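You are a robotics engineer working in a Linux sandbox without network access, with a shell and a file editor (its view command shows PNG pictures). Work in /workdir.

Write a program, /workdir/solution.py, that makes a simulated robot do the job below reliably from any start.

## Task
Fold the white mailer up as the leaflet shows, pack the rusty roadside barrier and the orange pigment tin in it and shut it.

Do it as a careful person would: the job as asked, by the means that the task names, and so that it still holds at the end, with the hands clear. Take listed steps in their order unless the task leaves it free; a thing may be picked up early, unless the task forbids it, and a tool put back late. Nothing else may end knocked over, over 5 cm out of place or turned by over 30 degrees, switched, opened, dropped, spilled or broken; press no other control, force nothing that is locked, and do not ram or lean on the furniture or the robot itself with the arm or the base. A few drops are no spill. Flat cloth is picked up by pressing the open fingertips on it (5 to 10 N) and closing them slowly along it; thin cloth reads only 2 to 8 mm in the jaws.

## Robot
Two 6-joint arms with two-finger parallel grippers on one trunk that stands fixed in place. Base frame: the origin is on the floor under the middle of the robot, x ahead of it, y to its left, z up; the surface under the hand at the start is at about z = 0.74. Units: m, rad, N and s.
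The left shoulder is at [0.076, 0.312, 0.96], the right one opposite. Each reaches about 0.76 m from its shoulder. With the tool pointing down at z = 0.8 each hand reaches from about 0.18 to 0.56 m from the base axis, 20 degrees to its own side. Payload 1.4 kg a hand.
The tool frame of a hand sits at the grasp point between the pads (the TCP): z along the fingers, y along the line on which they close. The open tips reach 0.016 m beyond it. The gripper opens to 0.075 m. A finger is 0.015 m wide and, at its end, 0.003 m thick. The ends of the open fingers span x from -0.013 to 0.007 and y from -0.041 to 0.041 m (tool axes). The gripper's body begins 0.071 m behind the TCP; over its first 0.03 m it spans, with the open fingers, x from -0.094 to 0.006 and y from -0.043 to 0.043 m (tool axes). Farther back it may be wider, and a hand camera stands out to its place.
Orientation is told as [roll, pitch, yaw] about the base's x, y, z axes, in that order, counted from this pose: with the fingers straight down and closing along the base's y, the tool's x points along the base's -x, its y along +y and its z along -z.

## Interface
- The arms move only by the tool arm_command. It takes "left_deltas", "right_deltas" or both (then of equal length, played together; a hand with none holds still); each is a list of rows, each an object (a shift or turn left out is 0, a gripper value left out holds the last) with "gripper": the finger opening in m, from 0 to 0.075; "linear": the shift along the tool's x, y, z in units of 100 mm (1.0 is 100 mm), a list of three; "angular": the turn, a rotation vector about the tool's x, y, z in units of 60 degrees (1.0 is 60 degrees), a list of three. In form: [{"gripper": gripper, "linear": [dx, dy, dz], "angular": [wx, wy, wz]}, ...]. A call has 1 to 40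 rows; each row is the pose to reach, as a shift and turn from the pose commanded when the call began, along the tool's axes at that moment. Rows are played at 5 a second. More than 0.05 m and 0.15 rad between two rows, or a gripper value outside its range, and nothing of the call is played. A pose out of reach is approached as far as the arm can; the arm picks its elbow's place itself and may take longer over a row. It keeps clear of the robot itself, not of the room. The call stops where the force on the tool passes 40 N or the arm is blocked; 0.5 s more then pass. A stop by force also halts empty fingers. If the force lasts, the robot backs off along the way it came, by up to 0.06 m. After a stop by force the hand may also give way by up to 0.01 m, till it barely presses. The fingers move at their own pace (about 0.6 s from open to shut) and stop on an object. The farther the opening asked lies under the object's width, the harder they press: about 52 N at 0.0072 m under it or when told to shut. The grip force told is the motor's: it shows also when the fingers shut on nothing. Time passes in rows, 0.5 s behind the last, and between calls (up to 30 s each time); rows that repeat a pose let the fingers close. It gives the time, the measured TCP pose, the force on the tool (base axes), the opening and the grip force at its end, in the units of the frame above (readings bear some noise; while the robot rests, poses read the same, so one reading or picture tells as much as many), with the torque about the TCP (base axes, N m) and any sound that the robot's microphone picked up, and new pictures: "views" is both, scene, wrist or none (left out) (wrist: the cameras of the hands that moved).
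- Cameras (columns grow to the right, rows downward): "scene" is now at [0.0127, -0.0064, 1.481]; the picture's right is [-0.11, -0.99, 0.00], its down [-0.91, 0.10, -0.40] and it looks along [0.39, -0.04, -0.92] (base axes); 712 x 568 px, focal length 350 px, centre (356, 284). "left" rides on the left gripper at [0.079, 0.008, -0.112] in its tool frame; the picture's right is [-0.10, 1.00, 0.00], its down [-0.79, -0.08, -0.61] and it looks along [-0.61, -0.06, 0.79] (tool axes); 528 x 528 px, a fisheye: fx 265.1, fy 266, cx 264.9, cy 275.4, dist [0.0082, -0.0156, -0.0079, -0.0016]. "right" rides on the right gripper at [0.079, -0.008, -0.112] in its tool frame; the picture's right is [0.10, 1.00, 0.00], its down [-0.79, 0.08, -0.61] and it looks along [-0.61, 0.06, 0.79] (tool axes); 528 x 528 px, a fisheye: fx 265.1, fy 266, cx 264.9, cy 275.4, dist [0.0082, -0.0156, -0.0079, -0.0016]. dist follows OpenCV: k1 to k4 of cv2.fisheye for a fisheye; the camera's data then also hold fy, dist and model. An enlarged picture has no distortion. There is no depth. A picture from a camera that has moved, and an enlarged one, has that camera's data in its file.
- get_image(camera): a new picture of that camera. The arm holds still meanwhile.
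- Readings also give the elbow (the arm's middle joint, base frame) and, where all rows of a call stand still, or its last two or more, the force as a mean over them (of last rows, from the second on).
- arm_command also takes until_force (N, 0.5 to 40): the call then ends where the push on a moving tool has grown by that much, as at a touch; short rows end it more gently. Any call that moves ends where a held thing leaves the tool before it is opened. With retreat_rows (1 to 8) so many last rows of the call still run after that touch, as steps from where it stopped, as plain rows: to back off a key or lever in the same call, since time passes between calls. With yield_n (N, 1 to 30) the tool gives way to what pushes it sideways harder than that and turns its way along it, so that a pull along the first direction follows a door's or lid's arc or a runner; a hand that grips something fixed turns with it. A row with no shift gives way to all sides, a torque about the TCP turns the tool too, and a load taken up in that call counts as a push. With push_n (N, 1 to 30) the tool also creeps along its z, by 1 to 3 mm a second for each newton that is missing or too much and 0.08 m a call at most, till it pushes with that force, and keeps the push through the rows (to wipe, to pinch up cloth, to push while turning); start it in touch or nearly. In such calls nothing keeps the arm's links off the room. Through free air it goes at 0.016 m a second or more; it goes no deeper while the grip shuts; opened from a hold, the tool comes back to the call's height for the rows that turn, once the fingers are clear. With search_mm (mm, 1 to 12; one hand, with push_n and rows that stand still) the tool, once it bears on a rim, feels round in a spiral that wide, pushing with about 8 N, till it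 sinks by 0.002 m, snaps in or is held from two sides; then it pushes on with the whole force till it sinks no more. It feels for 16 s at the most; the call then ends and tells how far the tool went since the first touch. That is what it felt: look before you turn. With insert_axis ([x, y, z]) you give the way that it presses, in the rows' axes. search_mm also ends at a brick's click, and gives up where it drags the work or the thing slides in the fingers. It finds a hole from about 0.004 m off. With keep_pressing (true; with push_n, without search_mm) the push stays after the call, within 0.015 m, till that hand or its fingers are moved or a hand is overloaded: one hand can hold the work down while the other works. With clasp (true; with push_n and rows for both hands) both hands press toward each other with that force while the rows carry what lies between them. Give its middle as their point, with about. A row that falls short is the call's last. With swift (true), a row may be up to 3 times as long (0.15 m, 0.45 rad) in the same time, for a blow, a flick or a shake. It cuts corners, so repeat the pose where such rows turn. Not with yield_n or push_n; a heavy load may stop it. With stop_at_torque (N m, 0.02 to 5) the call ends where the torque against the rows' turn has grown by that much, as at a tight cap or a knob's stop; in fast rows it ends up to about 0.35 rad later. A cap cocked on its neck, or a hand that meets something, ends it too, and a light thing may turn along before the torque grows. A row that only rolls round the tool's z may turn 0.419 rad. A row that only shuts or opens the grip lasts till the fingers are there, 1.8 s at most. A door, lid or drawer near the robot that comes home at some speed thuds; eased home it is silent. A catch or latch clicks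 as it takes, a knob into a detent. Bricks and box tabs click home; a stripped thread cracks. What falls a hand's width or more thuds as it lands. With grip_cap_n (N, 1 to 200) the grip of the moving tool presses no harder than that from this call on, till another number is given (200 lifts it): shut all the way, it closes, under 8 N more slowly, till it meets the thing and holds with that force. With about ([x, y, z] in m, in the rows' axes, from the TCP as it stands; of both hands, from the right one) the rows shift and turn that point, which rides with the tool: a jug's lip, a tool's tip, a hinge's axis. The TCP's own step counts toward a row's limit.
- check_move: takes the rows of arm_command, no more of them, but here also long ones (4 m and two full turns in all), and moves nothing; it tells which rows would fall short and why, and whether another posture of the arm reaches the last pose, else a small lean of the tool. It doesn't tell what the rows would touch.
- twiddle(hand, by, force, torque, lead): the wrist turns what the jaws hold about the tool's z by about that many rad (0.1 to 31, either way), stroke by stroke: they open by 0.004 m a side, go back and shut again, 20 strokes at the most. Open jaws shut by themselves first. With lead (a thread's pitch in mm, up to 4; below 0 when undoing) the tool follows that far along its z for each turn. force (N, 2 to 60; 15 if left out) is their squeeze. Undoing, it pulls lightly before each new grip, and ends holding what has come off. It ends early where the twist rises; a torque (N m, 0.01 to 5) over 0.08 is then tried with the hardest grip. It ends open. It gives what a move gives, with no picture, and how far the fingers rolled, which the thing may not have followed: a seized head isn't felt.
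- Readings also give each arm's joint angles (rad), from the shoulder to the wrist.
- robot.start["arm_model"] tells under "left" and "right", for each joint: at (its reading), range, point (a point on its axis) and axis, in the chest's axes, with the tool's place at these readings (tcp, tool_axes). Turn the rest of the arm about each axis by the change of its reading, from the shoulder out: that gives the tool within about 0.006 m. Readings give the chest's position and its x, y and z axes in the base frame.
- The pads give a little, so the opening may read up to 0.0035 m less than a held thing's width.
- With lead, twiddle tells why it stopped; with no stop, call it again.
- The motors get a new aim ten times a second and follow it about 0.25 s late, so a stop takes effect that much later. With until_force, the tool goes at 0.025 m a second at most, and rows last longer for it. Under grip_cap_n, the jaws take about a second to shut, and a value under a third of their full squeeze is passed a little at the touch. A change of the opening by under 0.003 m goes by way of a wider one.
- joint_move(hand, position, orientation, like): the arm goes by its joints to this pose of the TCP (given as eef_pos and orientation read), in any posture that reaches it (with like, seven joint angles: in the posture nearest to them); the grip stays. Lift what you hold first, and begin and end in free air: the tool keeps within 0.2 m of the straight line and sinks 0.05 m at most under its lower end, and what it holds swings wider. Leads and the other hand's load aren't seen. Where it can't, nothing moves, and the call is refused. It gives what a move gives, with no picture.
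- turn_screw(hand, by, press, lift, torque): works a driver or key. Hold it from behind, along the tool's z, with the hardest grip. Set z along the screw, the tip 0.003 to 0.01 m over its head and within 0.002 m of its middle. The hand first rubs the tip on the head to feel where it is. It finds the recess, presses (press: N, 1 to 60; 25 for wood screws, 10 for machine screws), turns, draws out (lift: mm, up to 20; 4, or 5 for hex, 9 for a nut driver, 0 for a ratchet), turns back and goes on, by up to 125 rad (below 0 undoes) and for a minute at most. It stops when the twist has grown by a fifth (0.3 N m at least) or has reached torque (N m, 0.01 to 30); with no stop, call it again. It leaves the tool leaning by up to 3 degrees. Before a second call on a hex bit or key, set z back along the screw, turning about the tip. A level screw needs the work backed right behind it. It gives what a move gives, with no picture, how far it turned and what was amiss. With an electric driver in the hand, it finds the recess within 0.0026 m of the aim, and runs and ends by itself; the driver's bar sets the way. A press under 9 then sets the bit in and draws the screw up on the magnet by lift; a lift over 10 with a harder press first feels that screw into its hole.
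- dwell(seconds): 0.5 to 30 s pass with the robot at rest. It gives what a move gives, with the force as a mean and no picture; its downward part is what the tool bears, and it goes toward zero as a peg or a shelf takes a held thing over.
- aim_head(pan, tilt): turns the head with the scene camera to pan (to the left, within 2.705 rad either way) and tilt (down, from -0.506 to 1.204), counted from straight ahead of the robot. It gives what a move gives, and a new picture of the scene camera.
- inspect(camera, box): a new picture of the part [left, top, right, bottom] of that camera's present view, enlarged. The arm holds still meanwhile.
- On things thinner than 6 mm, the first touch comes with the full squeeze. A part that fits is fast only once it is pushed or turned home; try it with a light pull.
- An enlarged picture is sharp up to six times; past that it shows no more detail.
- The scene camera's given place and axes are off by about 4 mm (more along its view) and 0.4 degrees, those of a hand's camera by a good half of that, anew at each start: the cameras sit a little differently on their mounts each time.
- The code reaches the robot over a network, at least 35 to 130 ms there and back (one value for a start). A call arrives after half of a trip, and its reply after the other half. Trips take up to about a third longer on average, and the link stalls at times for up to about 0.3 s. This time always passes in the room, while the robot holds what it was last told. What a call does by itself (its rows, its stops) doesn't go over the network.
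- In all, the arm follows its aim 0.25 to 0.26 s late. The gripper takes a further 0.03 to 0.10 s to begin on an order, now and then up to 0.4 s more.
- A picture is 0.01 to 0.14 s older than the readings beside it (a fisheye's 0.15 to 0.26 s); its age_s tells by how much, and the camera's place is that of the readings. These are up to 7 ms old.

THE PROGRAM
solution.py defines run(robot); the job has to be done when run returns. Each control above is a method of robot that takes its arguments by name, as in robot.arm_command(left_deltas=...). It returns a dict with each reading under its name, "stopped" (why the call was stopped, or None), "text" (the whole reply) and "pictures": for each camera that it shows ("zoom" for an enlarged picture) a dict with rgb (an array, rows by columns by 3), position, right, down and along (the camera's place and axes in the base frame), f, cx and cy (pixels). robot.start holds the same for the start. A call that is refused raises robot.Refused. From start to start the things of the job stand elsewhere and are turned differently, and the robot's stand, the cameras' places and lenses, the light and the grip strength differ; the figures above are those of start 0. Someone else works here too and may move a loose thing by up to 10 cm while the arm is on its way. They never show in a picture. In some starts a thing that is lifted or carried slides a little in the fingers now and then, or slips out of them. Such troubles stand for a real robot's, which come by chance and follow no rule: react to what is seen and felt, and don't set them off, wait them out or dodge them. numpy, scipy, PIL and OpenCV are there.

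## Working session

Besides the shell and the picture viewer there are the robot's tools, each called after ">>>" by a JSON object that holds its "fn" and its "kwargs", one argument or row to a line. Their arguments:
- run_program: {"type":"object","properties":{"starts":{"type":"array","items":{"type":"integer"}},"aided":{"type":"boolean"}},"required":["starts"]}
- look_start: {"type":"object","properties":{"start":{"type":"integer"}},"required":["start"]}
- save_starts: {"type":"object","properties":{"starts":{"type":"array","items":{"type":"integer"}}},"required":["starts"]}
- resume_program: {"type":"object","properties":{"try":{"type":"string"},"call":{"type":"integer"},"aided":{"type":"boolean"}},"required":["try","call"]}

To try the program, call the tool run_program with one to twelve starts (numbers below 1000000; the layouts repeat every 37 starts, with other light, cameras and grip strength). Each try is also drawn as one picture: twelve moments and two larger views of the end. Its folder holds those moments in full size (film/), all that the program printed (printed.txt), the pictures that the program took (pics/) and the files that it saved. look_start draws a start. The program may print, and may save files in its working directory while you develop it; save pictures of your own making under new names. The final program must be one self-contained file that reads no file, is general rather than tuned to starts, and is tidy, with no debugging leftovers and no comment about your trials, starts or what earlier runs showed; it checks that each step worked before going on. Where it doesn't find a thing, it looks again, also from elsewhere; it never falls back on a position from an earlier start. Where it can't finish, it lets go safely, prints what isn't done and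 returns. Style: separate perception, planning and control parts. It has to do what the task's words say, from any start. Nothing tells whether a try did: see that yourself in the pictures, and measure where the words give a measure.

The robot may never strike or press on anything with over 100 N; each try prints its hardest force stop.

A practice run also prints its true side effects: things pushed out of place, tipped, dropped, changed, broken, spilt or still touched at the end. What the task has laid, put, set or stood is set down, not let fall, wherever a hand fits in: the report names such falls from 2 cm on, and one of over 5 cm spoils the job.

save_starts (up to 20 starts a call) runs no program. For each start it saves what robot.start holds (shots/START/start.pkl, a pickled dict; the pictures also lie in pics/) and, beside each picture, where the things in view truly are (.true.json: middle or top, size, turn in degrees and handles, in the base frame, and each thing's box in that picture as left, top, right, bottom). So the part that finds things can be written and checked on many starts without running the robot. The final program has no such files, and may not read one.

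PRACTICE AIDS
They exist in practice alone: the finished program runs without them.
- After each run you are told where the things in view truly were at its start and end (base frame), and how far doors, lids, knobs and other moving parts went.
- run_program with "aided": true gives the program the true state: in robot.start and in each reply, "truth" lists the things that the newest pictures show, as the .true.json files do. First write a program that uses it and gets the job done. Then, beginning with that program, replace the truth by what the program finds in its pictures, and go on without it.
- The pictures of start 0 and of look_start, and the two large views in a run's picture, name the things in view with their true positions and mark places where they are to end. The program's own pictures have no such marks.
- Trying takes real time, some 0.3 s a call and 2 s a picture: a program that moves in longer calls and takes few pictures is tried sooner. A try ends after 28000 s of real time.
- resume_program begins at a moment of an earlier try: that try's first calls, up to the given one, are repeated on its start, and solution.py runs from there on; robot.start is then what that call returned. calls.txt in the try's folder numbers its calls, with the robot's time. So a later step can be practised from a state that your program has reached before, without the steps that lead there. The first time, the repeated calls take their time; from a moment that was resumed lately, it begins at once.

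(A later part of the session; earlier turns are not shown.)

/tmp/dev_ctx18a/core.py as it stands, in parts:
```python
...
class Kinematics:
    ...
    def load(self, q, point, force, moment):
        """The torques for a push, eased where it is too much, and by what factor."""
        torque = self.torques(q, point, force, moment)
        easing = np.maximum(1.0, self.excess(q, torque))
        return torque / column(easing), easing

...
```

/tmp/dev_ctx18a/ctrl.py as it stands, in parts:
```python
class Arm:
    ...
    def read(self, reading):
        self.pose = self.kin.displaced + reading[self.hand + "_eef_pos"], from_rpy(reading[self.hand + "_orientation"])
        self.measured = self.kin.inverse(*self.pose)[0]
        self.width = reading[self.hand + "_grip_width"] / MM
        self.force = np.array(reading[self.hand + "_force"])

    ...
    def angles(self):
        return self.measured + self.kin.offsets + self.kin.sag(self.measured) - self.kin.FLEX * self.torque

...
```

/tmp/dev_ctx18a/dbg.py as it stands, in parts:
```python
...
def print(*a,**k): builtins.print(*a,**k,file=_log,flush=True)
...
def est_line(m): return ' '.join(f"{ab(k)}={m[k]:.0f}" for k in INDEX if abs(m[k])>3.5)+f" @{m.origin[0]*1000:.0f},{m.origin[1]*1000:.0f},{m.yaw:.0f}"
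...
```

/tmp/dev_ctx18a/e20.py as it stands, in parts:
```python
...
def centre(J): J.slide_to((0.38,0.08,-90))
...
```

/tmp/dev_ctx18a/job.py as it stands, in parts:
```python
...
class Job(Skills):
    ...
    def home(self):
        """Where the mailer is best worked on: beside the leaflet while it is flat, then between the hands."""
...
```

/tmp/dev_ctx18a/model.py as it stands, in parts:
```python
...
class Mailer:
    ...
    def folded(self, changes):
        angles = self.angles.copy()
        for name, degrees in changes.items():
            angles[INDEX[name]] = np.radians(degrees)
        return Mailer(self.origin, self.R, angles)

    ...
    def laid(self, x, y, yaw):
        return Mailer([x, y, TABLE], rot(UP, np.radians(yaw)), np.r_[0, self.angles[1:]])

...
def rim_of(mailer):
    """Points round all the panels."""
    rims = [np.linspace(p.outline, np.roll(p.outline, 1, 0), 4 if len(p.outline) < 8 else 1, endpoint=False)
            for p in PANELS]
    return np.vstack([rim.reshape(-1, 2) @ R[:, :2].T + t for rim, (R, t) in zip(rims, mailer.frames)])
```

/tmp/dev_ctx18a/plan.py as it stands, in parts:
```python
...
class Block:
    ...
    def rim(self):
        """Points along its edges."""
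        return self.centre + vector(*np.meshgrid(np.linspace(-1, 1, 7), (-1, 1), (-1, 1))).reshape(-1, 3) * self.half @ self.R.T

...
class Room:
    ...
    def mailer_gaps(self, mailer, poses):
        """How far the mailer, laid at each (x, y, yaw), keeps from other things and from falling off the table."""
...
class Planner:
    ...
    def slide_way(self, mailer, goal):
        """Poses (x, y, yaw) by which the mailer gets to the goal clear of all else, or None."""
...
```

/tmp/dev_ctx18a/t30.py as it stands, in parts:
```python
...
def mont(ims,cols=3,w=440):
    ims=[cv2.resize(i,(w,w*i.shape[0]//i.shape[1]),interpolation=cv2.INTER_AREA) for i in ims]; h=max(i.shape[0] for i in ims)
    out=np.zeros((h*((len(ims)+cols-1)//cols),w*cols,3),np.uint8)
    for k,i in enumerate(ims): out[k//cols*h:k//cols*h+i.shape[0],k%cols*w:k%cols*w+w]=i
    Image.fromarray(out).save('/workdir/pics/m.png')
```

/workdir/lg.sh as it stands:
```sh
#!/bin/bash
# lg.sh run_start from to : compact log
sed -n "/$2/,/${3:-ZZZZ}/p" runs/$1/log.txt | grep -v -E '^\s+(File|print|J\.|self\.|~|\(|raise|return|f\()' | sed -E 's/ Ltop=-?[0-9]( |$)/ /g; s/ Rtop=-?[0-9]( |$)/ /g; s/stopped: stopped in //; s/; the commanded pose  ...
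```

```bash
cd /workdir; for s in 21 44; do echo "--- $s"; W=200 ./lg.sh 069_start$s '>> ends' '>> right' | grep -v "withdraw\|take:reach\|take:sq0" | sed -n '9,40p'; done
```

```text
--- 21
[222] take:lead L tip[98, 96, 40] err[6, 10, 7] w=1.9 F[-4, -4, 1] | Rbe=96 @374,228,-72
[223] bend:leave L tip[89, 64, 77] err[1, 3, 1] w=32.1 F[4, 5, -2] | Rbe=76 @372,229,-73
[225] look 501/516 front=28 Lbe=75 Linner=42 Rbe=75 Rinner=33 @371,233,-72 | true:  372,229,-73
plan(16) the left back ear L 0.0 along=12 out=26 pitch=-38 flip=-1
[228] look 597/637 front=28 Lbe=76 Linner=42 Rbe=75 Rinner=34 @371,233,-72 | true:  372,229,-73
[231] take:lead L tip[-108, -5, 28] err[1, 2, 1] w=1.9 F[3, 3, -1] |  @407,222,-18
[232] bend:leave L tip[-88, -29, 66] err[2, 3, 1] w=32.1 F[-1, 2, -3] |  @407,222,-18
[234] look 557/571 front=27 Lbe=75 Linner=42 Rbe=75 Rinner=32 @406,224,-17 | true:  407,222,-18
plan(1) the left back ear L 0.0 along=-0 out=21 pitch=39 flip=-1
[237] look 685/732 front=27 Lbe=74 Linner=42 Rbe=75 Rinner=32 @405,225,-17 | true:  407,222,-18
[240] take:lead L tip[-95, 28, 38] err[1, -15, 3] w=2.2 F[-2, -3, 16] | back=81 Lbe=90 @398,202,-20
[243] bend:leave L tip[-93, 69, 91] err[4, -1, 2] w=32.1 F[-1, -1, -1] | back=41 Lbe=76 @406,217,-18
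[245] look 523/546 front=27 back=41 Lbe=76 Linner=43 Rbe=75 Rinner=32 @406,220,-17 | true:  406,217,-18
== ends call 245 t=569 real=982 cpu=68
>> front
plan(13) the front L 0.1 along=44 out=35 pitch=1 flip=1
[248] look 403/465 front=29 back=41 Lbe=77 Linner=42 Rbe=76 Rinner=33 @406,219,-17 | true:  406,217,-18
[251] take:lead L tip[-38, -86, 39] err[14, 3, 8] w=2.4 F[-3, 5, 4] | front=50 @364,249,-37
[252] bend:leave L tip[-60, -116, 71] err[4, 0, 1] w=31.6 F[0, 1, -1] | front=46 @364,249,-37
[254] look 362/402 front=47 back=38 Lbe=77 Linner=55 Rbe=76 Rinner=35 @362,251,-37 | true: Linner=40 364,249,-37
!! ASTRAY ution.py", line 2387, in slide Stuck('the mailer has no free way to where the hands reach it')
[260] look 396/406 front=45 back=38 Lbe=75 Linner=42 Rbe=75 Rinner=32 @364,252,-37 | true:  364,249,-37
plan(12) the left inner L 5.0 along=44 out=38 pitch=-21 flip=-1
[267] look 720/750 front=45 back=38 Lbe=75 Linner=41 Rbe=75 Rinner=32 @364,252,-37 | true:  364,249,-37
[270] take:lead L tip[-69, 29, 33] err[0, -2, 1] w=1.9 F[-1, -3, 1] | Linner=51 @332,113,-76
[271] bend:leave L tip[-76, 63, 71] err[3, 1, 1] w=32.1 F[0, -2, -1] | Linner=44 @332,113,-76
[273] look 675/756 front=45 back=36 Lbe=75 Linner=46 Rbe=74 Rinner=32 @331,116,-76 | true:  332,113,-76
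!! ASTRAY ution.py", line 2387, in slide Stuck('the mailer has no free way to where the hands reach it')
[278] look 401/423 front=45 back=36 Lbe=75 Linner=46 Rbe=74 Rinner=31 @332,116,-76 | true:  332,113,-76
!! ASTRAY ution.py", line 2387, in slide Stuck('the mailer has no free way to where the hands reach it')
[284] look 406/422 front=46 back=36 Lbe=76 Linner=47 Rbe=74 Rinner=31 @332,116,-76 | true:  332,113,-76
!! ASTRAY ution.py", line 2387, in slide Stuck('the mailer has no free way to where the hands reach it')
--- 44
[221] take:lead L tip[97, 83, 39] err[4, 4, 7] w=1.9 F[-1, 3, 2] | Rbe=96 @372,339,-87
[222] bend:leave L tip[89, 57, 78] err[1, -2, 0] w=32.0 F[0, 4, -1] | Rbe=76 @371,341,-88
[224] look 578/590 front=33 Lbe=75 Linner=44 Rbe=75 Rinner=46 @375,346,-87 | true:  371,341,-88
plan(16) the left back ear L 0.0 along=12 out=28 pitch=-15 flip=-1
[227] look 661/689 front=33 Lbe=75 Linner=44 Rbe=75 Rinner=46 @375,346,-87 | true:  371,341,-88
[230] take:lead L tip[-56, -57, 30] err[1, 0, 1] w=1.9 F[-1, 3, 1] |  @391,289,-16
[231] bend:leave L tip[-49, -72, 76] err[1, 0, 0] w=32.0 F[0, 1, -2] |  @390,289,-16
[233] look 563/582 front=32 Lbe=75 Linner=43 Rbe=75 Rinner=46 @394,294,-16 | true:  390,289,-16
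plan(1) the left back ear L 0.0 along=-8 out=30 pitch=34 flip=-0
[236] look 695/731 front=32 Lbe=74 Linner=44 Rbe=75 Rinner=45 @394,295,-16 | true:  390,289,-16
[239] take:lead L tip[-98, 26, 44] err[-2, -9, -2] w=1.9 F[-2, -2, 14] | back=82 Lbe=92 @380,272,-21
[242] bend:leave L tip[-98, 62, 102] err[0, -2, 1] w=32.0 F[0, 0, -2] | back=42 Lbe=76 @389,288,-16
[244] look 536/558 front=32 back=41 Lbe=75 Linner=44 Rbe=75 Rinner=45 @393,292,-16 | true:  389,288,-16
== ends call 244 t=550 real=981 cpu=62
>> front
plan(19) the front L 0.1 along=43 out=32 pitch=-8 flip=0
[247] look 451/524 front=33 back=41 Lbe=77 Linner=44 Rbe=75 Rinner=45 @393,292,-16 | true:  389,288,-16
[250] take:lead L tip[-47, -57, 31] err[-2, 1, 3] w=2.2 F[2, -2, 2] | front=52 @352,338,-40
[251] bend:leave L tip[-50, -89, 69] err[0, -2, 1] w=32.3 F[0, 1, -2] | front=45 @352,338,-40
[253] look 435/507 front=46 back=39 Lbe=76 Linner=44 Rbe=76 Rinner=45 @355,342,-40 | true:  352,338,-40
!! ASTRAY ution.py", line 2387, in slide Stuck('the mailer has no free way to where the hands reach it')
[259] look 377/388 front=45 back=39 Lbe=75 Linner=44 Rbe=75 Rinner=45 @356,342,-40 | true:  352,338,-40
!! ASTRAY ution.py", line 2387, in slide Stuck('the mailer has no free way to where the hands reach it')
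[265] look 376/387 front=45 back=39 Lbe=75 Linner=44 Rbe=75 Rinner=46 @356,342,-40 | true:  352,338,-40
!! ASTRAY ution.py", line 2387, in slide Stuck('the mailer has no free way to where the hands reach it')
[271] look 376/387 front=45 back=39 Lbe=75 Linner=44 Rbe=75 Rinner=46 @356,342,-40 | true:  352,338,-40
!! ASTRAY ution.py", line 2387, in slide Stuck('the mailer has no free way to where the hands reach it')
[277] look 378/388 front=45 back=39 Lbe=75 Linner=43 Rbe=75 Rinner=46 @356,342,-40 | true:  352,338,-40
!! ASTRAY ution.py", line 2387, in slide Stuck('the mailer has no free way to where the hands reach it')
[283] look 375/387 front=45 back=39 Lbe=75 Linner=43 Rbe=75 Rinner=46 @356,342,-40 | true:  352,338,-40
plan(13) the front L 1.0 along=32 out=33 pitch=-17 flip=1
[290] look 492/581 front=46 back=39 Lbe=76 Linner=44 Rbe=75 Rinner=47 @355,342,-40 | true:  352,338,-40
```

```bash
cd /workdir; for r in 063_start19 064_start4 066_start4 067_start6 068_start1 069_start25; do echo $r $(grep '^==' runs/$r/log.txt | sed -n '1p;$p'); done; cat > /tmp/t.py <<'EOF'
exec(open('/workdir/dev/t30.py').read())
import matplotlib
EOF
cat > /tmp/t.py <<'EOF'
exec(open('/workdir/dev/t30.py').read())
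J=pickle.load(open('/workdir/runs/069_start24/cp_front.pkl','rb'))[0]; print('floor',J.mailer.angles[0])
ims=[]
for s,poses in ((21,[(0.364,0.252,-37),(0.332,0.116,-76)]),(44,[(0.356,0.342,-40)]),(20,[(0.387,0.258,-80)])):
    J=pickle.load(open(f'/workdir/runs/069_start{s}/cp_ends.pkl','rb'))[0]; r=J.room
    print(s,np.round([r.near,r.far,r.right,r.left],3),{k:(b.centre.round(3).tolist(),round(np.degrees(b.yaw))) for k,b in r.blocks.items()},est_line(J.mailer))
    m0=J.mailer
    for pose in [m0.pose]+poses:
        m=J.mailer=m0.folded({'back':38,'front':46}).laid(*pose) if pose is not m0.pose and pose[2]<-30 else m0; home=J.home(); ways=[J.planner.slide_way(m,home) for _ in range(4)]
        print('  ',np.round(pose,3),'gap',r.mailer_gaps(m,m.pose).round(3),'home',home.round(3),r.mailer_gaps(m,home).round(3),[w is not None for w in ways])
        im=np.full((440,440,3),255,np.uint8); px=lambda p:(int(220-(p[1]-0.08)*440),int(420-(p[0]-0.1)*440))
        cv2.rectangle(im,px((r.near,r.left)),px((r.far,r.right)),(150,100,0),1)
        for b in r.blocks.values():
            for p in b.rim(): cv2.circle(im,px(p),2,(0,0,0) if p[2]<0.8 else (170,170,170),-1)
        for mm,c in ((m,(255,0,0)),(m.laid(*home),(0,160,0))):
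            for p in rim_of(mm): cv2.circle(im,px(p),1,c,-1)
        w=next((w for w in ways if w is not None),[])
        for p in w: cv2.circle(im,px(p),2,(0,0,255),-1)
        ims.append(im)
mont(ims,4,400)
EOF
python3 /tmp/t.py 2>&1 | cut -c1-330
```

```text
063_start19 == sur call 5 t=9 real=14 == end call 725 t=1668 real=3641
064_start4 == sur call 5 t=9 real=17 == front call 305 t=722 real=1470
066_start4 == right call 371 t=883 real=704 == left call 418 t=985 real=999
067_start6 == sur call 5 t=10 real=16 cpu=1 == end call 658 t=1488 real=3248 cpu=181
068_start1 == sur call 5 t=9 real=10 cpu=2 == end call 698 t=1637 real=3557 cpu=207
069_start25 == sur call 5 t=9 real=14 cpu=2 == end call 676 t=1599 real=3356 cpu=253
floor -5.282667315891674e-13
21 [ 0.175  0.732 -0.335  0.565] {'next table': ([0.6, -0.665, 0.74], 0), 'leaflet': ([0.673, -0.121, 0.849], 2), 'barrier': ([0.375, -0.284, 0.752], 172), 'tin': ([0.246, -0.245, 0.75], 0)} front=27 back=41 Lbe=76 Linner=43 Rbe=75 Rinner=32 @406,220,-17
   [  0.406   0.22  -17.416] gap 0.007 home [  0.367   0.063 -94.864] 0.012 [True, True, True, True]
   [  0.364   0.252 -37.   ] gap 0.031 home [  0.381   0.154 -60.65 ] 0.013 [True, True, True, True]
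   [  0.332   0.116 -76.   ] gap 0.024 home [  0.381   0.154 -60.65 ] 0.013 [True, True, True, True]
44 [ 0.182  0.74  -0.275  0.62 ] {'next table': ([0.6, -0.605, 0.74], 0), 'leaflet': ([0.641, -0.054, 0.849], -2), 'barrier': ([0.273, -0.237, 0.752], -1), 'tin': ([0.433, -0.244, 0.75], 0)} front=32 back=41 Lbe=75 Linner=44 Rbe=75 Rinner=45 @393,292,-16
   [  0.393   0.292 -16.136] gap 0.015 home [  0.34    0.048 -91.074] 0.015 [True, True, True, True]
   [  0.356   0.342 -40.   ] gap 0.045 home [  0.375   0.228 -60.007] 0.013 [True, True, True, True]
20 [ 0.18   0.75  -0.335  0.565] {'next table': ([0.6, -0.665, 0.74], 0), 'leaflet': ([0.647, -0.124, 0.849], -2), 'barrier': ([0.269, -0.265, 0.752], 161), 'tin': ([0.419, -0.294, 0.75], 0)} front=29 back=41 Lbe=75 Linner=44 Rbe=75 Rinner=35 @407,222,-18
   [  0.407   0.222 -17.929] gap 0.007 home [  0.401   0.203 -70.579] 0.016 [True, True, True, True]
   [  0.387   0.258 -80.   ] gap 0.049 home [  0.401   0.203 -70.579] 0.016 [True, True, True, True]
```

View /workdir/pics/m.png

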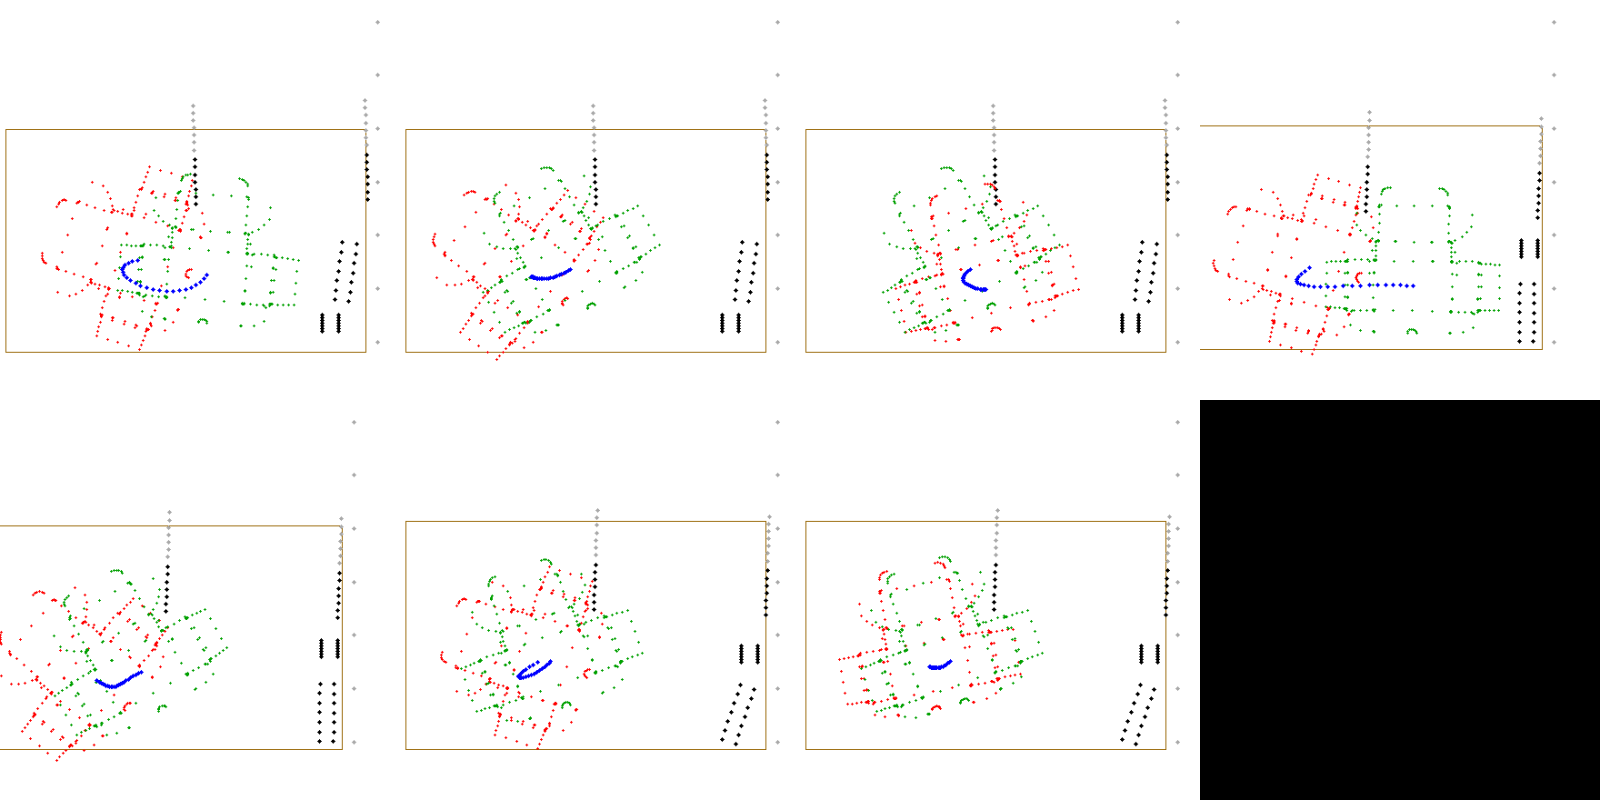

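```bash
cd /workdir; F='s/ (Lfe|Lbe|Lwall|Ltop|Linner|Rfe|Rbe|Rwall|Rtop|Rinner)=-?[0-9]+//g'; for s in 22 24 89; do echo "--- $s"; W=220 ./lg.sh 069_start$s '>> shut' | sed -E "$F" | sed -E 's/ (front|Lwing|Rwing)=-?[0-9]+//g' | grep -v "withdraw\|take:reach\|take:sq0" | cut -c1-140 | head -62; done
```

```text
--- 22
>> shut
plan(2) the flap R 4.0 along=-35 out=29 pitch=-44 flip=1
[705] look 346/382 back=87 lid=-4 @401,5,-97 | true:  387,12,-97
[708] take:lead R tip[-32, 55, 203] err[2, 3, 0] w=2.1 F[2, -2, -1] | lid=1 flap=59 @390,16,-96
[709] bend:leave R tip[3, 25, 224] err[3, 2, 0] w=32.1 F[-2, 3, -1] | flap=50 @390,16,-96
[711] look 269/346 back=87 flap=51 @403,8,-97 | true:  390,16,-96
plan(19) the front L 0.0 along=11 out=27 pitch=-2 flip=0
[716] look 126/181 back=87 lid=-5 flap=51 @402,6,-97 | true: lid=1 390,16,-96
[719] take:lead L tip[-14, -87, 32] err[1, 2, 3] w=2.1 F[5, 6, -1] |  @371,40,-102 z3 tilt2
[720] bend:leave L tip[-13, -90, 82] err[1, 1, 3] w=32.1 F[-1, 0, -1] |  @370,40,-102
[722] look 124/172 back=87 lid=-5 flap=51 @383,31,-102 | true: lid=-0 370,40,-102
plan(8) the back wall R 14.4 along=30 lean=36 away=10 flip=1
[726] look 309/402 back=87 flap=50 @381,33,-102 | true:  370,40,-102
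plan(1) the flap L 0.2 along=-1 tilt=24 lean=8 flip=-1
[730] look 378/400 back=87 flap=50 @380,33,-103 | true:  367,41,-103
[732] tuck:close L tip[4, 68, 229] err[0, 1, 6] w=59.4 F[1, 5, 2] | lid=3 @367,41,-103
[733] tuck:close L tip[6, 48, 204] err[1, 1, 4] w=59.4 F[0, -1, 2] | lid=10 flap=74 @367,41,-103
[734] tuck:close L tip[5, 48, 180] err[0, 2, 0] w=59.4 F[-1, -4, 3] | flap=104 @367,41,-103
[735] tuck:close L tip[6, 31, 172] err[1, -1, 1] w=44.4 F[0, 3, 5] | lid=16 flap=109 @367,41,-103
[736] tuck:close L tip[5, 21, 160] err[0, 3, 3] w=42.9 F[0, 7, 4] | lid=20 flap=115 @366,41,-103
[737] tuck:close L tip[5, 13, 151] err[1, 9, 6] w=42.0 F[0, 5, 5] | lid=26 flap=121 @366,41,-103
[738] tuck:close L tip[5, -2, 136] err[1, 6, 3] w=42.6 F[-1, 3, 4] | back=86 lid=36 flap=123 @366,42,-103
[739] tuck:close L tip[4, -15, 121] err[0, 3, 1] w=42.3 F[-1, 3, 4] | lid=47 @365,42,-103
[740] tuck:close L tip[3, -24, 106] err[-1, 2, 1] w=42.6 F[-1, 2, 2] | lid=57 @366,43,-103
[741] tuck:close L tip[3, -29, 89] err[-2, 2, 0] w=42.6 F[1, 1, 2] | lid=68 @368,43,-103
[742] tuck:close L tip[2, -47, 77] err[-2, -11, -8] w=44.1 F[2, 0, 2] | lid=83 flap=94 @362,45,-102
[743] tuck:close L tip[3, -51, 74] err[-1, -11, -9] w=43.8 F[0, 0, 2] | lid=90 flap=89 @360,46,-102
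[744] tuck:close L tip[2, -50, 75] err[-2, -8, -5] w=43.8 F[1, -6, 1] | lid=92 flap=88 @360,46,-102
[745] tuck:leave L tip[6, -32, 152] err[1, 1, 4] w=57.9 F[0, 0, -2] |  @364,45,-101
[746] let_go: R tip[51, 134, 68] err[2, 1, -1] w=75.0 F[-5, 6, -2] |  @364,45,-101
[748] look 150/179 back=89 lid=79 flap=90 @378,37,-102 | true: lid=92 364,45,-101
[748] look 133/191 back=89 lid=61 flap=97 @377,37,-102 | true: lid=92 flap=87 364,45,-101
[748] look 123/209 back=87 lid=15 flap=100 @378,37,-102 | true: lid=92 flap=87 364,45,-101
plan(1) the lid L 0.0 x=-0 out=95 lean_x=0 lean_y=0 roll=80
[752] look 160/226 back=87 lid=81 flap=90 @376,36,-102 | true: lid=92 364,45,-101
[754] close:lead L tip[0, -27, 92] err[0, 0, 2] w=0.0 F[1, 0, 1] |  @364,45,-101
[755] close:close L tip[-1, -31, 69] err[-1, -1, -2] w=0.0 F[3, 4, 2] |  @364,45,-101
8, in press
ok=play(s,hand,rows,**o); f=sys._getframe(1); names=[]
assert time.time()-T0<LIMIT,'time up'
^^^^^^^^^^^^^^^^^^^^
AssertionError: time up

--- 24
>> shut
plan(2) the flap R 3.8 along=-24 out=31 pitch=-50 flip=1
[619] look 332/390 back=87 lid=-4 @378,26,-91 | true:  374,31,-91
[622] take:lead R tip[-27, 53, 208] err[-3, 2, 4] w=2.0 F[0, -1, 0] | flap=61 @379,31,-90
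[623] bend:leave R tip[10, 26, 226] err[-5, 1, 4] w=32.0 F[-2, 2, -1] | flap=52 @379,31,-90
[625] look 264/358 back=87 lid=-4 flap=53 @381,27,-90 | true:  379,31,-90
plan(10) the back wall L 8.1 along=-4 lean=59 away=10 flip=-1
[629] look 233/362 back=87 lid=-4 flap=53 @379,28,-90 | true: lid=-0 379,31,-90
plan(1) the flap R 1.1 along=1 tilt=31 lean=15 flip=-1
[633] look 349/414 back=87 flap=53 @376,27,-88 | true: lid=1 372,31,-88
[635] tuck:close R tip[-6, 69, 231] err[-2, 3, 5] w=59.8 F[-4, 6, 2] | lid=2 @372,31,-88
[636] tuck:close R tip[-9, 54, 209] err[-4, 5, 7] w=59.8 F[1, -2, 0] | lid=10 flap=68 @372,31,-88
[637] tuck:close R tip[-9, 52, 189] err[-4, 4, 8] w=59.8 F[1, -3, 2] | flap=90 @372,31,-88
[638] tuck:close R tip[-10, 37, 180] err[-5, 4, 8] w=43.9 F[-3, 5, 6] | lid=13 flap=101 @372,31,-88
[639] tuck:close R tip[-9, 25, 169] err[-4, 6, 10] w=43.9 F[-2, 4, 6] | lid=20 flap=110 @372,31,-88
[640] tuck:close R tip[-9, 18, 156] err[-5, 12, 11] w=44.2 F[-3, 2, 5] | flap=119 @372,31,-88
[641] tuck:close R tip[14, 68, 274] err[-5, 1, 3] w=60.2 F[-2, 1, 0] | lid=6 flap=64 @372,31,-88
[642] let_go: L tip[-23, 134, 58] err[2, 0, 1] w=74.5 F[0, -14, 1] |  @372,31,-88
[644] look 181/269 back=88 lid=87 flap=90 @376,31,-88 | true: lid=6 flap=64 372,31,-88
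[644] look 160/382 back=87 lid=31 flap=56 @375,30,-88 | true: lid=6 flap=64 372,31,-88
[644] look 307/401 back=87 flap=66 @376,26,-88 | true: lid=6 372,31,-88
plan(10) the back wall L 2.4 along=-5 lean=57 away=10 flip=-1
[648] look 213/340 back=87 flap=64 @371,26,-88 | true:  372,31,-88
plan(1) the flap R 0.4 along=1 tilt=27 lean=13 flip=-1
[653] look 367/417 back=87 flap=64 @370,27,-86 | true:  366,30,-86
[655] tuck:close R tip[-3, 50, 216] err[2, -1, 3] w=59.8 F[-4, 7, 4] | lid=8 flap=68 @366,30,-86
[656] tuck:close R tip[-3, 40, 194] err[2, 2, 2] w=59.8 F[0, -2, 3] | lid=12 flap=86 @366,30,-86
[657] tuck:close R tip[-4, 37, 175] err[1, 0, -1] w=59.8 F[3, -6, 0] | lid=14 flap=104 @366,30,-86
[658] tuck:close R tip[-5, 22, 167] err[0, -2, 1] w=43.9 F[-2, 4, 4] | lid=18 flap=109 @366,30,-86
[659] tuck:close R tip[-6, 19, 159] err[-1, 6, 6] w=44.5 F[-6, 8, 6] | lid=20 flap=116 @366,30,-86
[660] tuck:close R tip[-7, 10, 148] err[-2, 9, 7] w=44.2 F[-2, 3, 4] | lid=26 flap=122 @366,30,-86
[661] tuck:close R tip[-7, -5, 136] err[-3, 5, 5] w=44.2 F[-3, 3, 5] | lid=39 @366,30,-86
[662] tuck:close R tip[-7, -16, 125] err[-3, 3, 7] w=44.2 F[-4, 3, 5] | lid=49 @366,30,-86
[663] tuck:close R tip[-7, -27, 105] err[-2, -1, 1] w=44.2 F[-1, 2, 4] | lid=64 @366,30,-86
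!! call 664 row 1 (right hand): the held thing left the tool
[664] tuck:close R tip[-8, -26, 105] err[0, 0, 0] w=43.9 F[1, -1, 0] |  @366,31,-86
[665] tuck:close R tip[14, 53, 260] err[-2, 2, -2] w=59.8 F[4, -6, -5] | lid=27 flap=71 @370,28,-85
[666] let_go: L tip[-23, 131, 56] err[-1, 0, -2] w=74.5 F[0, -13, 1] |  @370,28,-85
[668] look 141/254 back=87 lid=89 flap=90 @374,25,-85 | true: lid=27 flap=71 370,28,-85
[668] look 167/295 back=87 lid=38 flap=89 @373,28,-85 | true: lid=27 flap=71 370,28,-85
[668] look 272/360 back=86 lid=23 flap=74 @374,24,-86 | true:  370,28,-85
plan(10) the back wall L 0.3 along=-1 lean=56 away=10 flip=-1
[673] look 169/256 back=87 lid=24 flap=73 @368,24,-86 | true:  370,28,-85
plan(1) the flap R 0.0 along=-0 tilt=24 lean=3 flip=-1
[677] look 297/372 back=86 lid=24 flap=73 @371,25,-85 | true:  368,28,-85
[679] tuck:close R tip[-5, 7, 176] err[0, 0, 1] w=59.8 F[-3, 3, 3] | lid=30 flap=74 @368,28,-85
[680] tuck:close R tip[-6, -1, 154] err[0, -2, -3] w=59.8 F[6, -9, -1] | lid=36 flap=89 @368,28,-85
[681] tuck:close R tip[-5, 3, 149] err[0, -1, 1] w=59.8 F[0, -1, 1] | flap=98 @368,28,-85
[682] tuck:close R tip[-6, -11, 139] err[0, -4, -2] w=44.2 F[-3, 3, 2] | lid=44 flap=106 @368,28,-85
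[683] tuck:close R tip[-6, -16, 127] err[0, -3, 0] w=44.2 F[-3, 1, 3] | lid=52 flap=112 @368,28,-85
[684] tuck:close R tip[-6, -22, 115] err[0, -1, 0] w=44.2 F[-4, 1, 3] | lid=60 flap=115 @368,28,-85
[685] tuck:close R tip[-6, -25, 104] err[0, 1, 1] w=44.2 F[-2, 0, 2] | lid=65 flap=118 @368,28,-84
[686] tuck:close R tip[-6, -29, 92] err[0, 2, 3] w=44.2 F[0, -2, 5] | lid=71 flap=120 @369,28,-84
[687] tuck:close R tip[-7, -31, 88] err[-2, 4, 2] w=44.5 F[2, -2, 2] | lid=77 flap=112 @369,28,-84
[688] tuck:close R tip[-8, -37, 83] err[-2, 2, 0] w=44.5 F[2, -2, 1] | lid=85 flap=94 @369,28,-84
!! call 689 row 3 (right hand): the held thing left the tool
[689] tuck:close R tip[-8, -38, 80] err[0, 0, 0] w=43.9 F[-2, 3, 0] | lid=88 flap=89 @369,28,-84
[690] tuck:leave R tip[-4, -32, 148] err[2, 0, 0] w=58.1 F[1, 0, -2] | lid=84 flap=92 @369,27,-84
[691] let_go: L tip[-30, 132, 56] err[-2, 4, -3] w=74.5 F[1, 0, -1] |  @369,27,-84
[693] look 142/214 back=87 lid=83 flap=90 @370,26,-84 | true:  369,27,-84
[693] look 144/257 back=87 lid=61 flap=105 @370,26,-84 | true: lid=84 flap=92 369,27,-84
[693] look 116/275 back=87 flap=75 @370,26,-84 | true: lid=84 flap=92 369,27,-84
--- 89
>> shut
plan(2) the flap R 9.9 along=-43 out=37 pitch=-43 flip=1
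[741] look 335/384 back=87 lid=-4 @380,29,-91 | true:  367,32,-91
[744] take:lead R tip[-43, 47, 209] err[0, 1, 1] w=2.0 F[-3, 1, -1] | lid=0 flap=60 @370,38,-91
[745] bend:leave R tip[-8, 19, 230] err[0, 3, 1] w=31.9 F[-2, 1, -3] | flap=51 @370,38,-91
[747] look 225/316 back=87 flap=51 @381,33,-91 | true:  370,38,-91
plan(2) the back wall R 0.3 along=-1 lean=55 away=11 flip=1
[750] look 211/358 back=87 flap=51 @378,36,-91 | true:  370,38,-91
plan(1) the flap L 0.1 along=-0 tilt=23 lean=8 flip=1
[755] look 298/381 back=87 flap=50 @377,34,-92 | true:  366,38,-92
[757] tuck:close L tip[4, 64, 224] err[-1, -3, 1] w=60.0 F[-4, -2, -2] | lid=4 flap=54 @366,38,-92
[758] tuck:close L tip[5, 43, 197] err[-1, -4, -2] w=60.0 F[1, 2, 2] | lid=10 flap=79 @366,38,-92
[759] tuck:close L tip[3, 43, 177] err[-2, -2, -2] w=60.0 F[-2, -4, 3] | flap=101 @366,38,-92
[760] tuck:close L tip[5, 29, 171] err[-1, -3, 0] w=44.1 F[2, 3, 4] | lid=14 flap=105 @366,38,-92
[761] tuck:close L tip[4, 19, 161] err[-1, 1, 4] w=44.1 F[3, 6, 5] | lid=21 flap=110 @366,38,-92
[762] tuck:close L tip[5, 11, 153] err[-1, 7, 8] w=44.4 F[0, 3, 5] | lid=26 flap=113 @366,38,-92
[763] tuck:close L tip[5, -6, 137] err[-1, 2, 4] w=44.4 F[2, 5, 6] | lid=40 @366,38,-92
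[764] tuck:close L tip[5, -17, 124] err[0, 2, 5] w=44.4 F[1, 1, 3] | lid=49 @366,38,-92
[765] tuck:close L tip[5, -27, 104] err[0, -1, -1] w=44.4 F[1, 1, 3] | lid=64 flap=111 @367,38,-92
[766] tuck:close L tip[5, -32, 88] err[0, -1, -1] w=44.4 F[0, 0, 3] | lid=73 @369,37,-92
!! call 767 row 4 (left hand): the held thing left the tool
[767] tuck:close L tip[5, -38, 83] err[0, 0, 0] w=44.1 F[0, 1, 1] | lid=80 flap=94 @369,37,-92
[768] tuck:leave L tip[5, -33, 147] err[0, -1, 0] w=58.0 F[0, -2, -4] | lid=88 flap=89 @370,37,-92
[769] let_go: R tip[25, 133, 56] err[1, 1, -3] w=75.1 F[0, -3, -1] |  @370,37,-92
[771] look 123/161 back=87 lid=86 flap=90 @381,34,-92 | true:  370,37,-92
[771] look 115/246 back=87 lid=33 flap=101 @381,32,-92 | true: lid=88 flap=89 370,37,-92
[771] look 93/252 back=87 lid=26 flap=98 @378,33,-92 | true: lid=88 flap=89 370,37,-92
plan(1) the lid L 0.0 x=-1 out=88 lean_x=-0 lean_y=0 roll=-180
~~~~~~~~~^^^^^^^^^^^^^^^^^^
if not self.hands.travel(hand, way, opening):
done = self.run(hand, [(q, np.zeros(6), opening, 0.16) for q in way + way[-1:]])
ok=play(s,hand,rows,**o); f=sys._getframe(1); names=[]
assert time.time()-T0<LIMIT,'time up'
^^^^^^^^^^^^^^^^^^^^
AssertionError: time up
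```

```bash
cd /workdir; p(){ echo "--- $1 $2"; W=230 ./lg.sh 069_start$1 ">> $2" ">> $3" | grep -v "withdraw\|take:sq0" | grep -B$4 -A1 "ASTRAY.*$5" | cut -c1-215; }; p 20 front right 4 look; p 25 front right 4 look; p 89 front right 4 look; p 25 pack wings 4 look;  p 83 pack wings 3 app; p 21 front right 4 " go "; p 89 right left 5 take; p 89 left pack 4 look
```

```text
--- 20 front
[309] take:reach L tip[-126, -87, 40] err[0, 1, 2] w=1.9 F[1, -1, 0] | front=86 Lwall=2 @420,266,-78 z4 tilt2
[312] take:lead L tip[-94, -21, 42] err[0, -1, 3] w=1.9 F[0, -4, 1] | front=91 Lfe=78 Lwall=0 @402,249,-91 z2 tilt1
[313] bend:leave L tip[-93, -11, 91] err[0, 1, 3] w=31.8 F[0, 0, -2] |  @402,249,-91
[315] look 106/736 front=72 back=38 Lfe=72 Lbe=81 Linner=44 Rfe=-39 Rbe=70 Rinner=39 @432,252,-83 | true: front=91 Lfe=77 Lbe=76 Rbe=75 402,249,-91
!! ASTRAY lution.py", line 1999, in look Astray()
[321] look 437/473 front=91 back=36 Lfe=76 Lbe=75 Linner=43 Rfe=-40 Rbe=74 Rinner=37 @405,251,-91 | true:  402,249,-91
--- 25 front
[302] take:reach L tip[129, -83, 37] err[-2, 1, 0] w=1.9 F[0, -1, 1] | front=89 @412,109,-94
[305] take:lead L tip[96, -20, 38] err[2, -1, 0] w=1.9 F[4, 5, 0] | Rfe=69 @365,122,-70
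[306] bend:leave L tip[93, -16, 87] err[0, 0, -1] w=31.8 F[0, -1, -4] |  @365,121,-70
[308] look 68/451 front=65 back=36 Lfe=84 Lbe=76 Linner=33 Rfe=70 Rbe=75 Rinner=34 @407,122,-83 | true: front=88 365,121,-70
!! ASTRAY lution.py", line 1999, in look Astray()
[313] look 414/456 front=88 back=38 Lfe=82 Lbe=75 Linner=33 Rfe=68 Rbe=74 Rinner=32 @369,121,-69 | true:  365,121,-70
--- 89 front
[307] take:reach R tip[-128, -84, 33] err[1, 3, -3] w=2.0 F[3, -3, 0] | front=87 back=38 Lwall=2 @420,18,-77 z5 tilt2
[310] take:lead R tip[-90, -17, 33] err[3, 3, -4] w=2.0 F[4, -4, -1] | front=91 Lfe=71 @401,-8,-97 z3 tilt1
[311] bend:leave R tip[-91, -26, 82] err[3, 3, -4] w=32.2 F[2, 0, -2] |  @401,-8,-97
[313] look 59/506 front=68 back=37 Lfe=80 Lbe=75 Linner=40 Rfe=-33 Rbe=75 Rinner=44 @422,6,-72 | true: front=91 Lfe=71 401,-8,-97
!! ASTRAY lution.py", line 1999, in look Astray()
[318] look 434/471 front=90 back=37 Lfe=70 Lbe=75 Linner=42 Rfe=-35 Rbe=75 Rinner=45 @410,-13,-97 | true:  401,-8,-97
--
[348] take:reach L tip[126, -85, 42] err[-3, 1, 0] w=2.0 F[3, 1, 0] |  @412,107,-92
[351] take:lead L tip[94, -18, 43] err[0, 1, 0] w=2.0 F[-7, -9, 0] | front=89 Rfe=78 @386,112,-77
[352] bend:leave L tip[93, -16, 93] err[0, 2, 1] w=31.9 F[6, 8, -1] |  @386,112,-77
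[354] look 62/435 front=69 back=36 Lfe=87 Lbe=76 Linner=45 Rfe=70 Rbe=74 Rinner=47 @428,111,-90 | true: front=89 Rfe=77 Rinner=43 386,112,-77
!! ASTRAY lution.py", line 1999, in look Astray()
[359] look 437/460 front=88 back=37 Lfe=84 Lbe=75 Linner=44 Rfe=76 Rbe=74 Rinner=44 @395,110,-77 | true:  386,112,-77
--- 25 pack
>> pack
plan(1) the front L 0.0 along=-0 out=28 pitch=-0 flip=0
[511] look 27/285 front=86 back=87 Lfe=90 Lbe=90 Lwall=90 Ltop=90 Linner=90 Rfe=90 Rbe=90 Rwall=90 Rtop=90 Rinner=90 @449,26,-95 | true:  467,42,-97
!! ASTRAY lution.py", line 1999, in look Astray()
[517] look 252/279 front=86 back=86 Lfe=90 Lbe=90 Lwall=90 Ltop=90 Linner=90 Rfe=90 Rbe=90 Rwall=90 Rtop=90 Rinner=90 @473,41,-96 | true:  467,42,-97
--- 83 pack
>> pack
plan(1) the front L 0.0 along=1 out=25 pitch=-0 flip=1
[475] look 161/192 front=85 back=87 Lfe=90 Lbe=90 Lwall=90 Ltop=90 Linner=90 Rfe=90 Rbe=90 Rwall=90 Rtop=90 Rinner=90 @463,41,-98 | true:  461,41,-98
!! ASTRAY on.py", line 2087, in approach Astray()
[481] look 258/278 front=85 back=86 Lfe=90 Lbe=90 Lwall=90 Ltop=90 Linner=90 Rfe=90 Rbe=90 Rwall=90 Rtop=90 Rinner=90 @463,42,-98 | true:  461,41,-98
--- 21 front
plan(8) the floor R 3.1 x=149 y=50 lean_x=35 lean_y=3 roll=180
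[297] look 747/771 front=45 back=36 Lbe=75 Linner=46 Rbe=74 Rinner=32 @332,116,-76 | true:  332,113,-76
plan(1) the front wall L 6.9 along=43 out=45 pitch=-8 flip=1
!! call 299 the arm can: row 21 (row 21: the arm would meet the other arm; short by 0.023 m and 0.07 rad)
!! ASTRAY solution.py", line 1891, in go Astray()
[300] let_go: R tip[183, 50, 57] err[1, 0, 0] w=0.0 F[-1, 1, -2] |  @332,113,-76
--
plan(10) the floor R 7.5 x=147 y=30 lean_x=35 lean_y=10 roll=-179
[315] look 719/747 front=45 back=36 Lbe=75 Linner=46 Rbe=74 Rinner=33 @332,116,-76 | true:  332,113,-76
plan(1) the front wall L 7.4 along=34 out=45 pitch=-9 flip=0
!! call 317 the arm can: row 21 (row 21: the arm would meet the other arm; short by 0.027 m and 0.087 rad)
!! ASTRAY solution.py", line 1891, in go Astray()
[318] let_go: R tip[181, 33, 57] err[0, 0, 0] w=0.0 F[0, -4, -2] |  @332,114,-76
--- 89 right
[432] bend:leave L tip[16, -62, 87] err[-1, 1, 1] w=32.2 F[-1, 0, -2] |  @411,87,-78
[434] look 365/431 front=81 back=39 Lfe=84 Lbe=95 Linner=44 Rfe=75 Rbe=94 Rwall=24 Rinner=45 @420,84,-79 | true: Lbe=76 Rbe=75 411,87,-78
plan(2) the left back ear L 0.3 along=8 out=31 pitch=47 flip=-0
[437] look 595/724 front=81 back=38 Lfe=83 Lbe=95 Linner=43 Rfe=76 Rbe=95 Rwall=23 Rinner=47 @420,85,-78 | true: Lbe=76 Rbe=75 411,87,-78
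[438] take:reach L tip[-109, 54, 70] err[-13, -7, 28] w=0.0 F[-1, 2, 9] | back=50 lid=-2 Lbe=69 @414,86,-76
!! ASTRAY lution.py", line 2119, in take Astray()
[444] look 334/466 front=81 back=52 flap=4 Lfe=80 Lbe=91 Linner=38 Lwing=-5 Rfe=80 Rbe=79 Rwall=27 Rinner=46 @425,80,-76 | true: Linner=42 414,86,-76
--
[462] bend:leave L tip[30, -69, 82] err[-2, 1, 0] w=32.2 F[-6, -2, -1] |  @428,63,-72
[464] look 327/398 front=80 back=38 Lfe=85 Lbe=95 Linner=45 Rfe=76 Rbe=95 Rwall=24 Rinner=46 @437,59,-72 | true: Lbe=64 Rbe=75 428,63,-72
plan(2) the left back ear L 0.4 along=9 out=27 pitch=45 flip=-0
[467] look 583/701 front=80 back=38 Lfe=83 Lbe=90 Linner=43 Rfe=75 Rbe=100 Rwall=23 Rinner=46 @437,61,-72 | true: Lbe=64 Rbe=75 428,63,-72
[468] take:reach L tip[-98, 64, 39] err[-3, 1, 1] w=0.0 F[0, 3, 1] | Lbe=58 @428,63,-72
!! ASTRAY lution.py", line 2119, in take Astray()
[475] look 453/459 front=80 back=39 Lfe=84 Lbe=58 Linner=44 Rfe=75 Rbe=75 Rwall=23 Rinner=46 @437,62,-71 | true:  428,65,-71
--- 89 left
>> left
plan(1) the front L 0.0 along=2 out=25 pitch=1 flip=0
[552] look 123/366 front=87 back=87 lid=-7 Lfe=85 Lbe=87 Linner=44 Rfe=90 Rbe=90 Rwall=90 Rtop=90 Rinner=90 @387,82,-86 | true: lid=-1 Lbe=76 386,87,-88
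!! ASTRAY lution.py", line 1999, in look Astray()
[558] look 346/359 front=84 back=86 Lfe=83 Lbe=75 Linner=44 Rfe=90 Rbe=90 Rwall=90 Rtop=90 Rinner=90 @395,84,-88 | true:  386,87,-88
```

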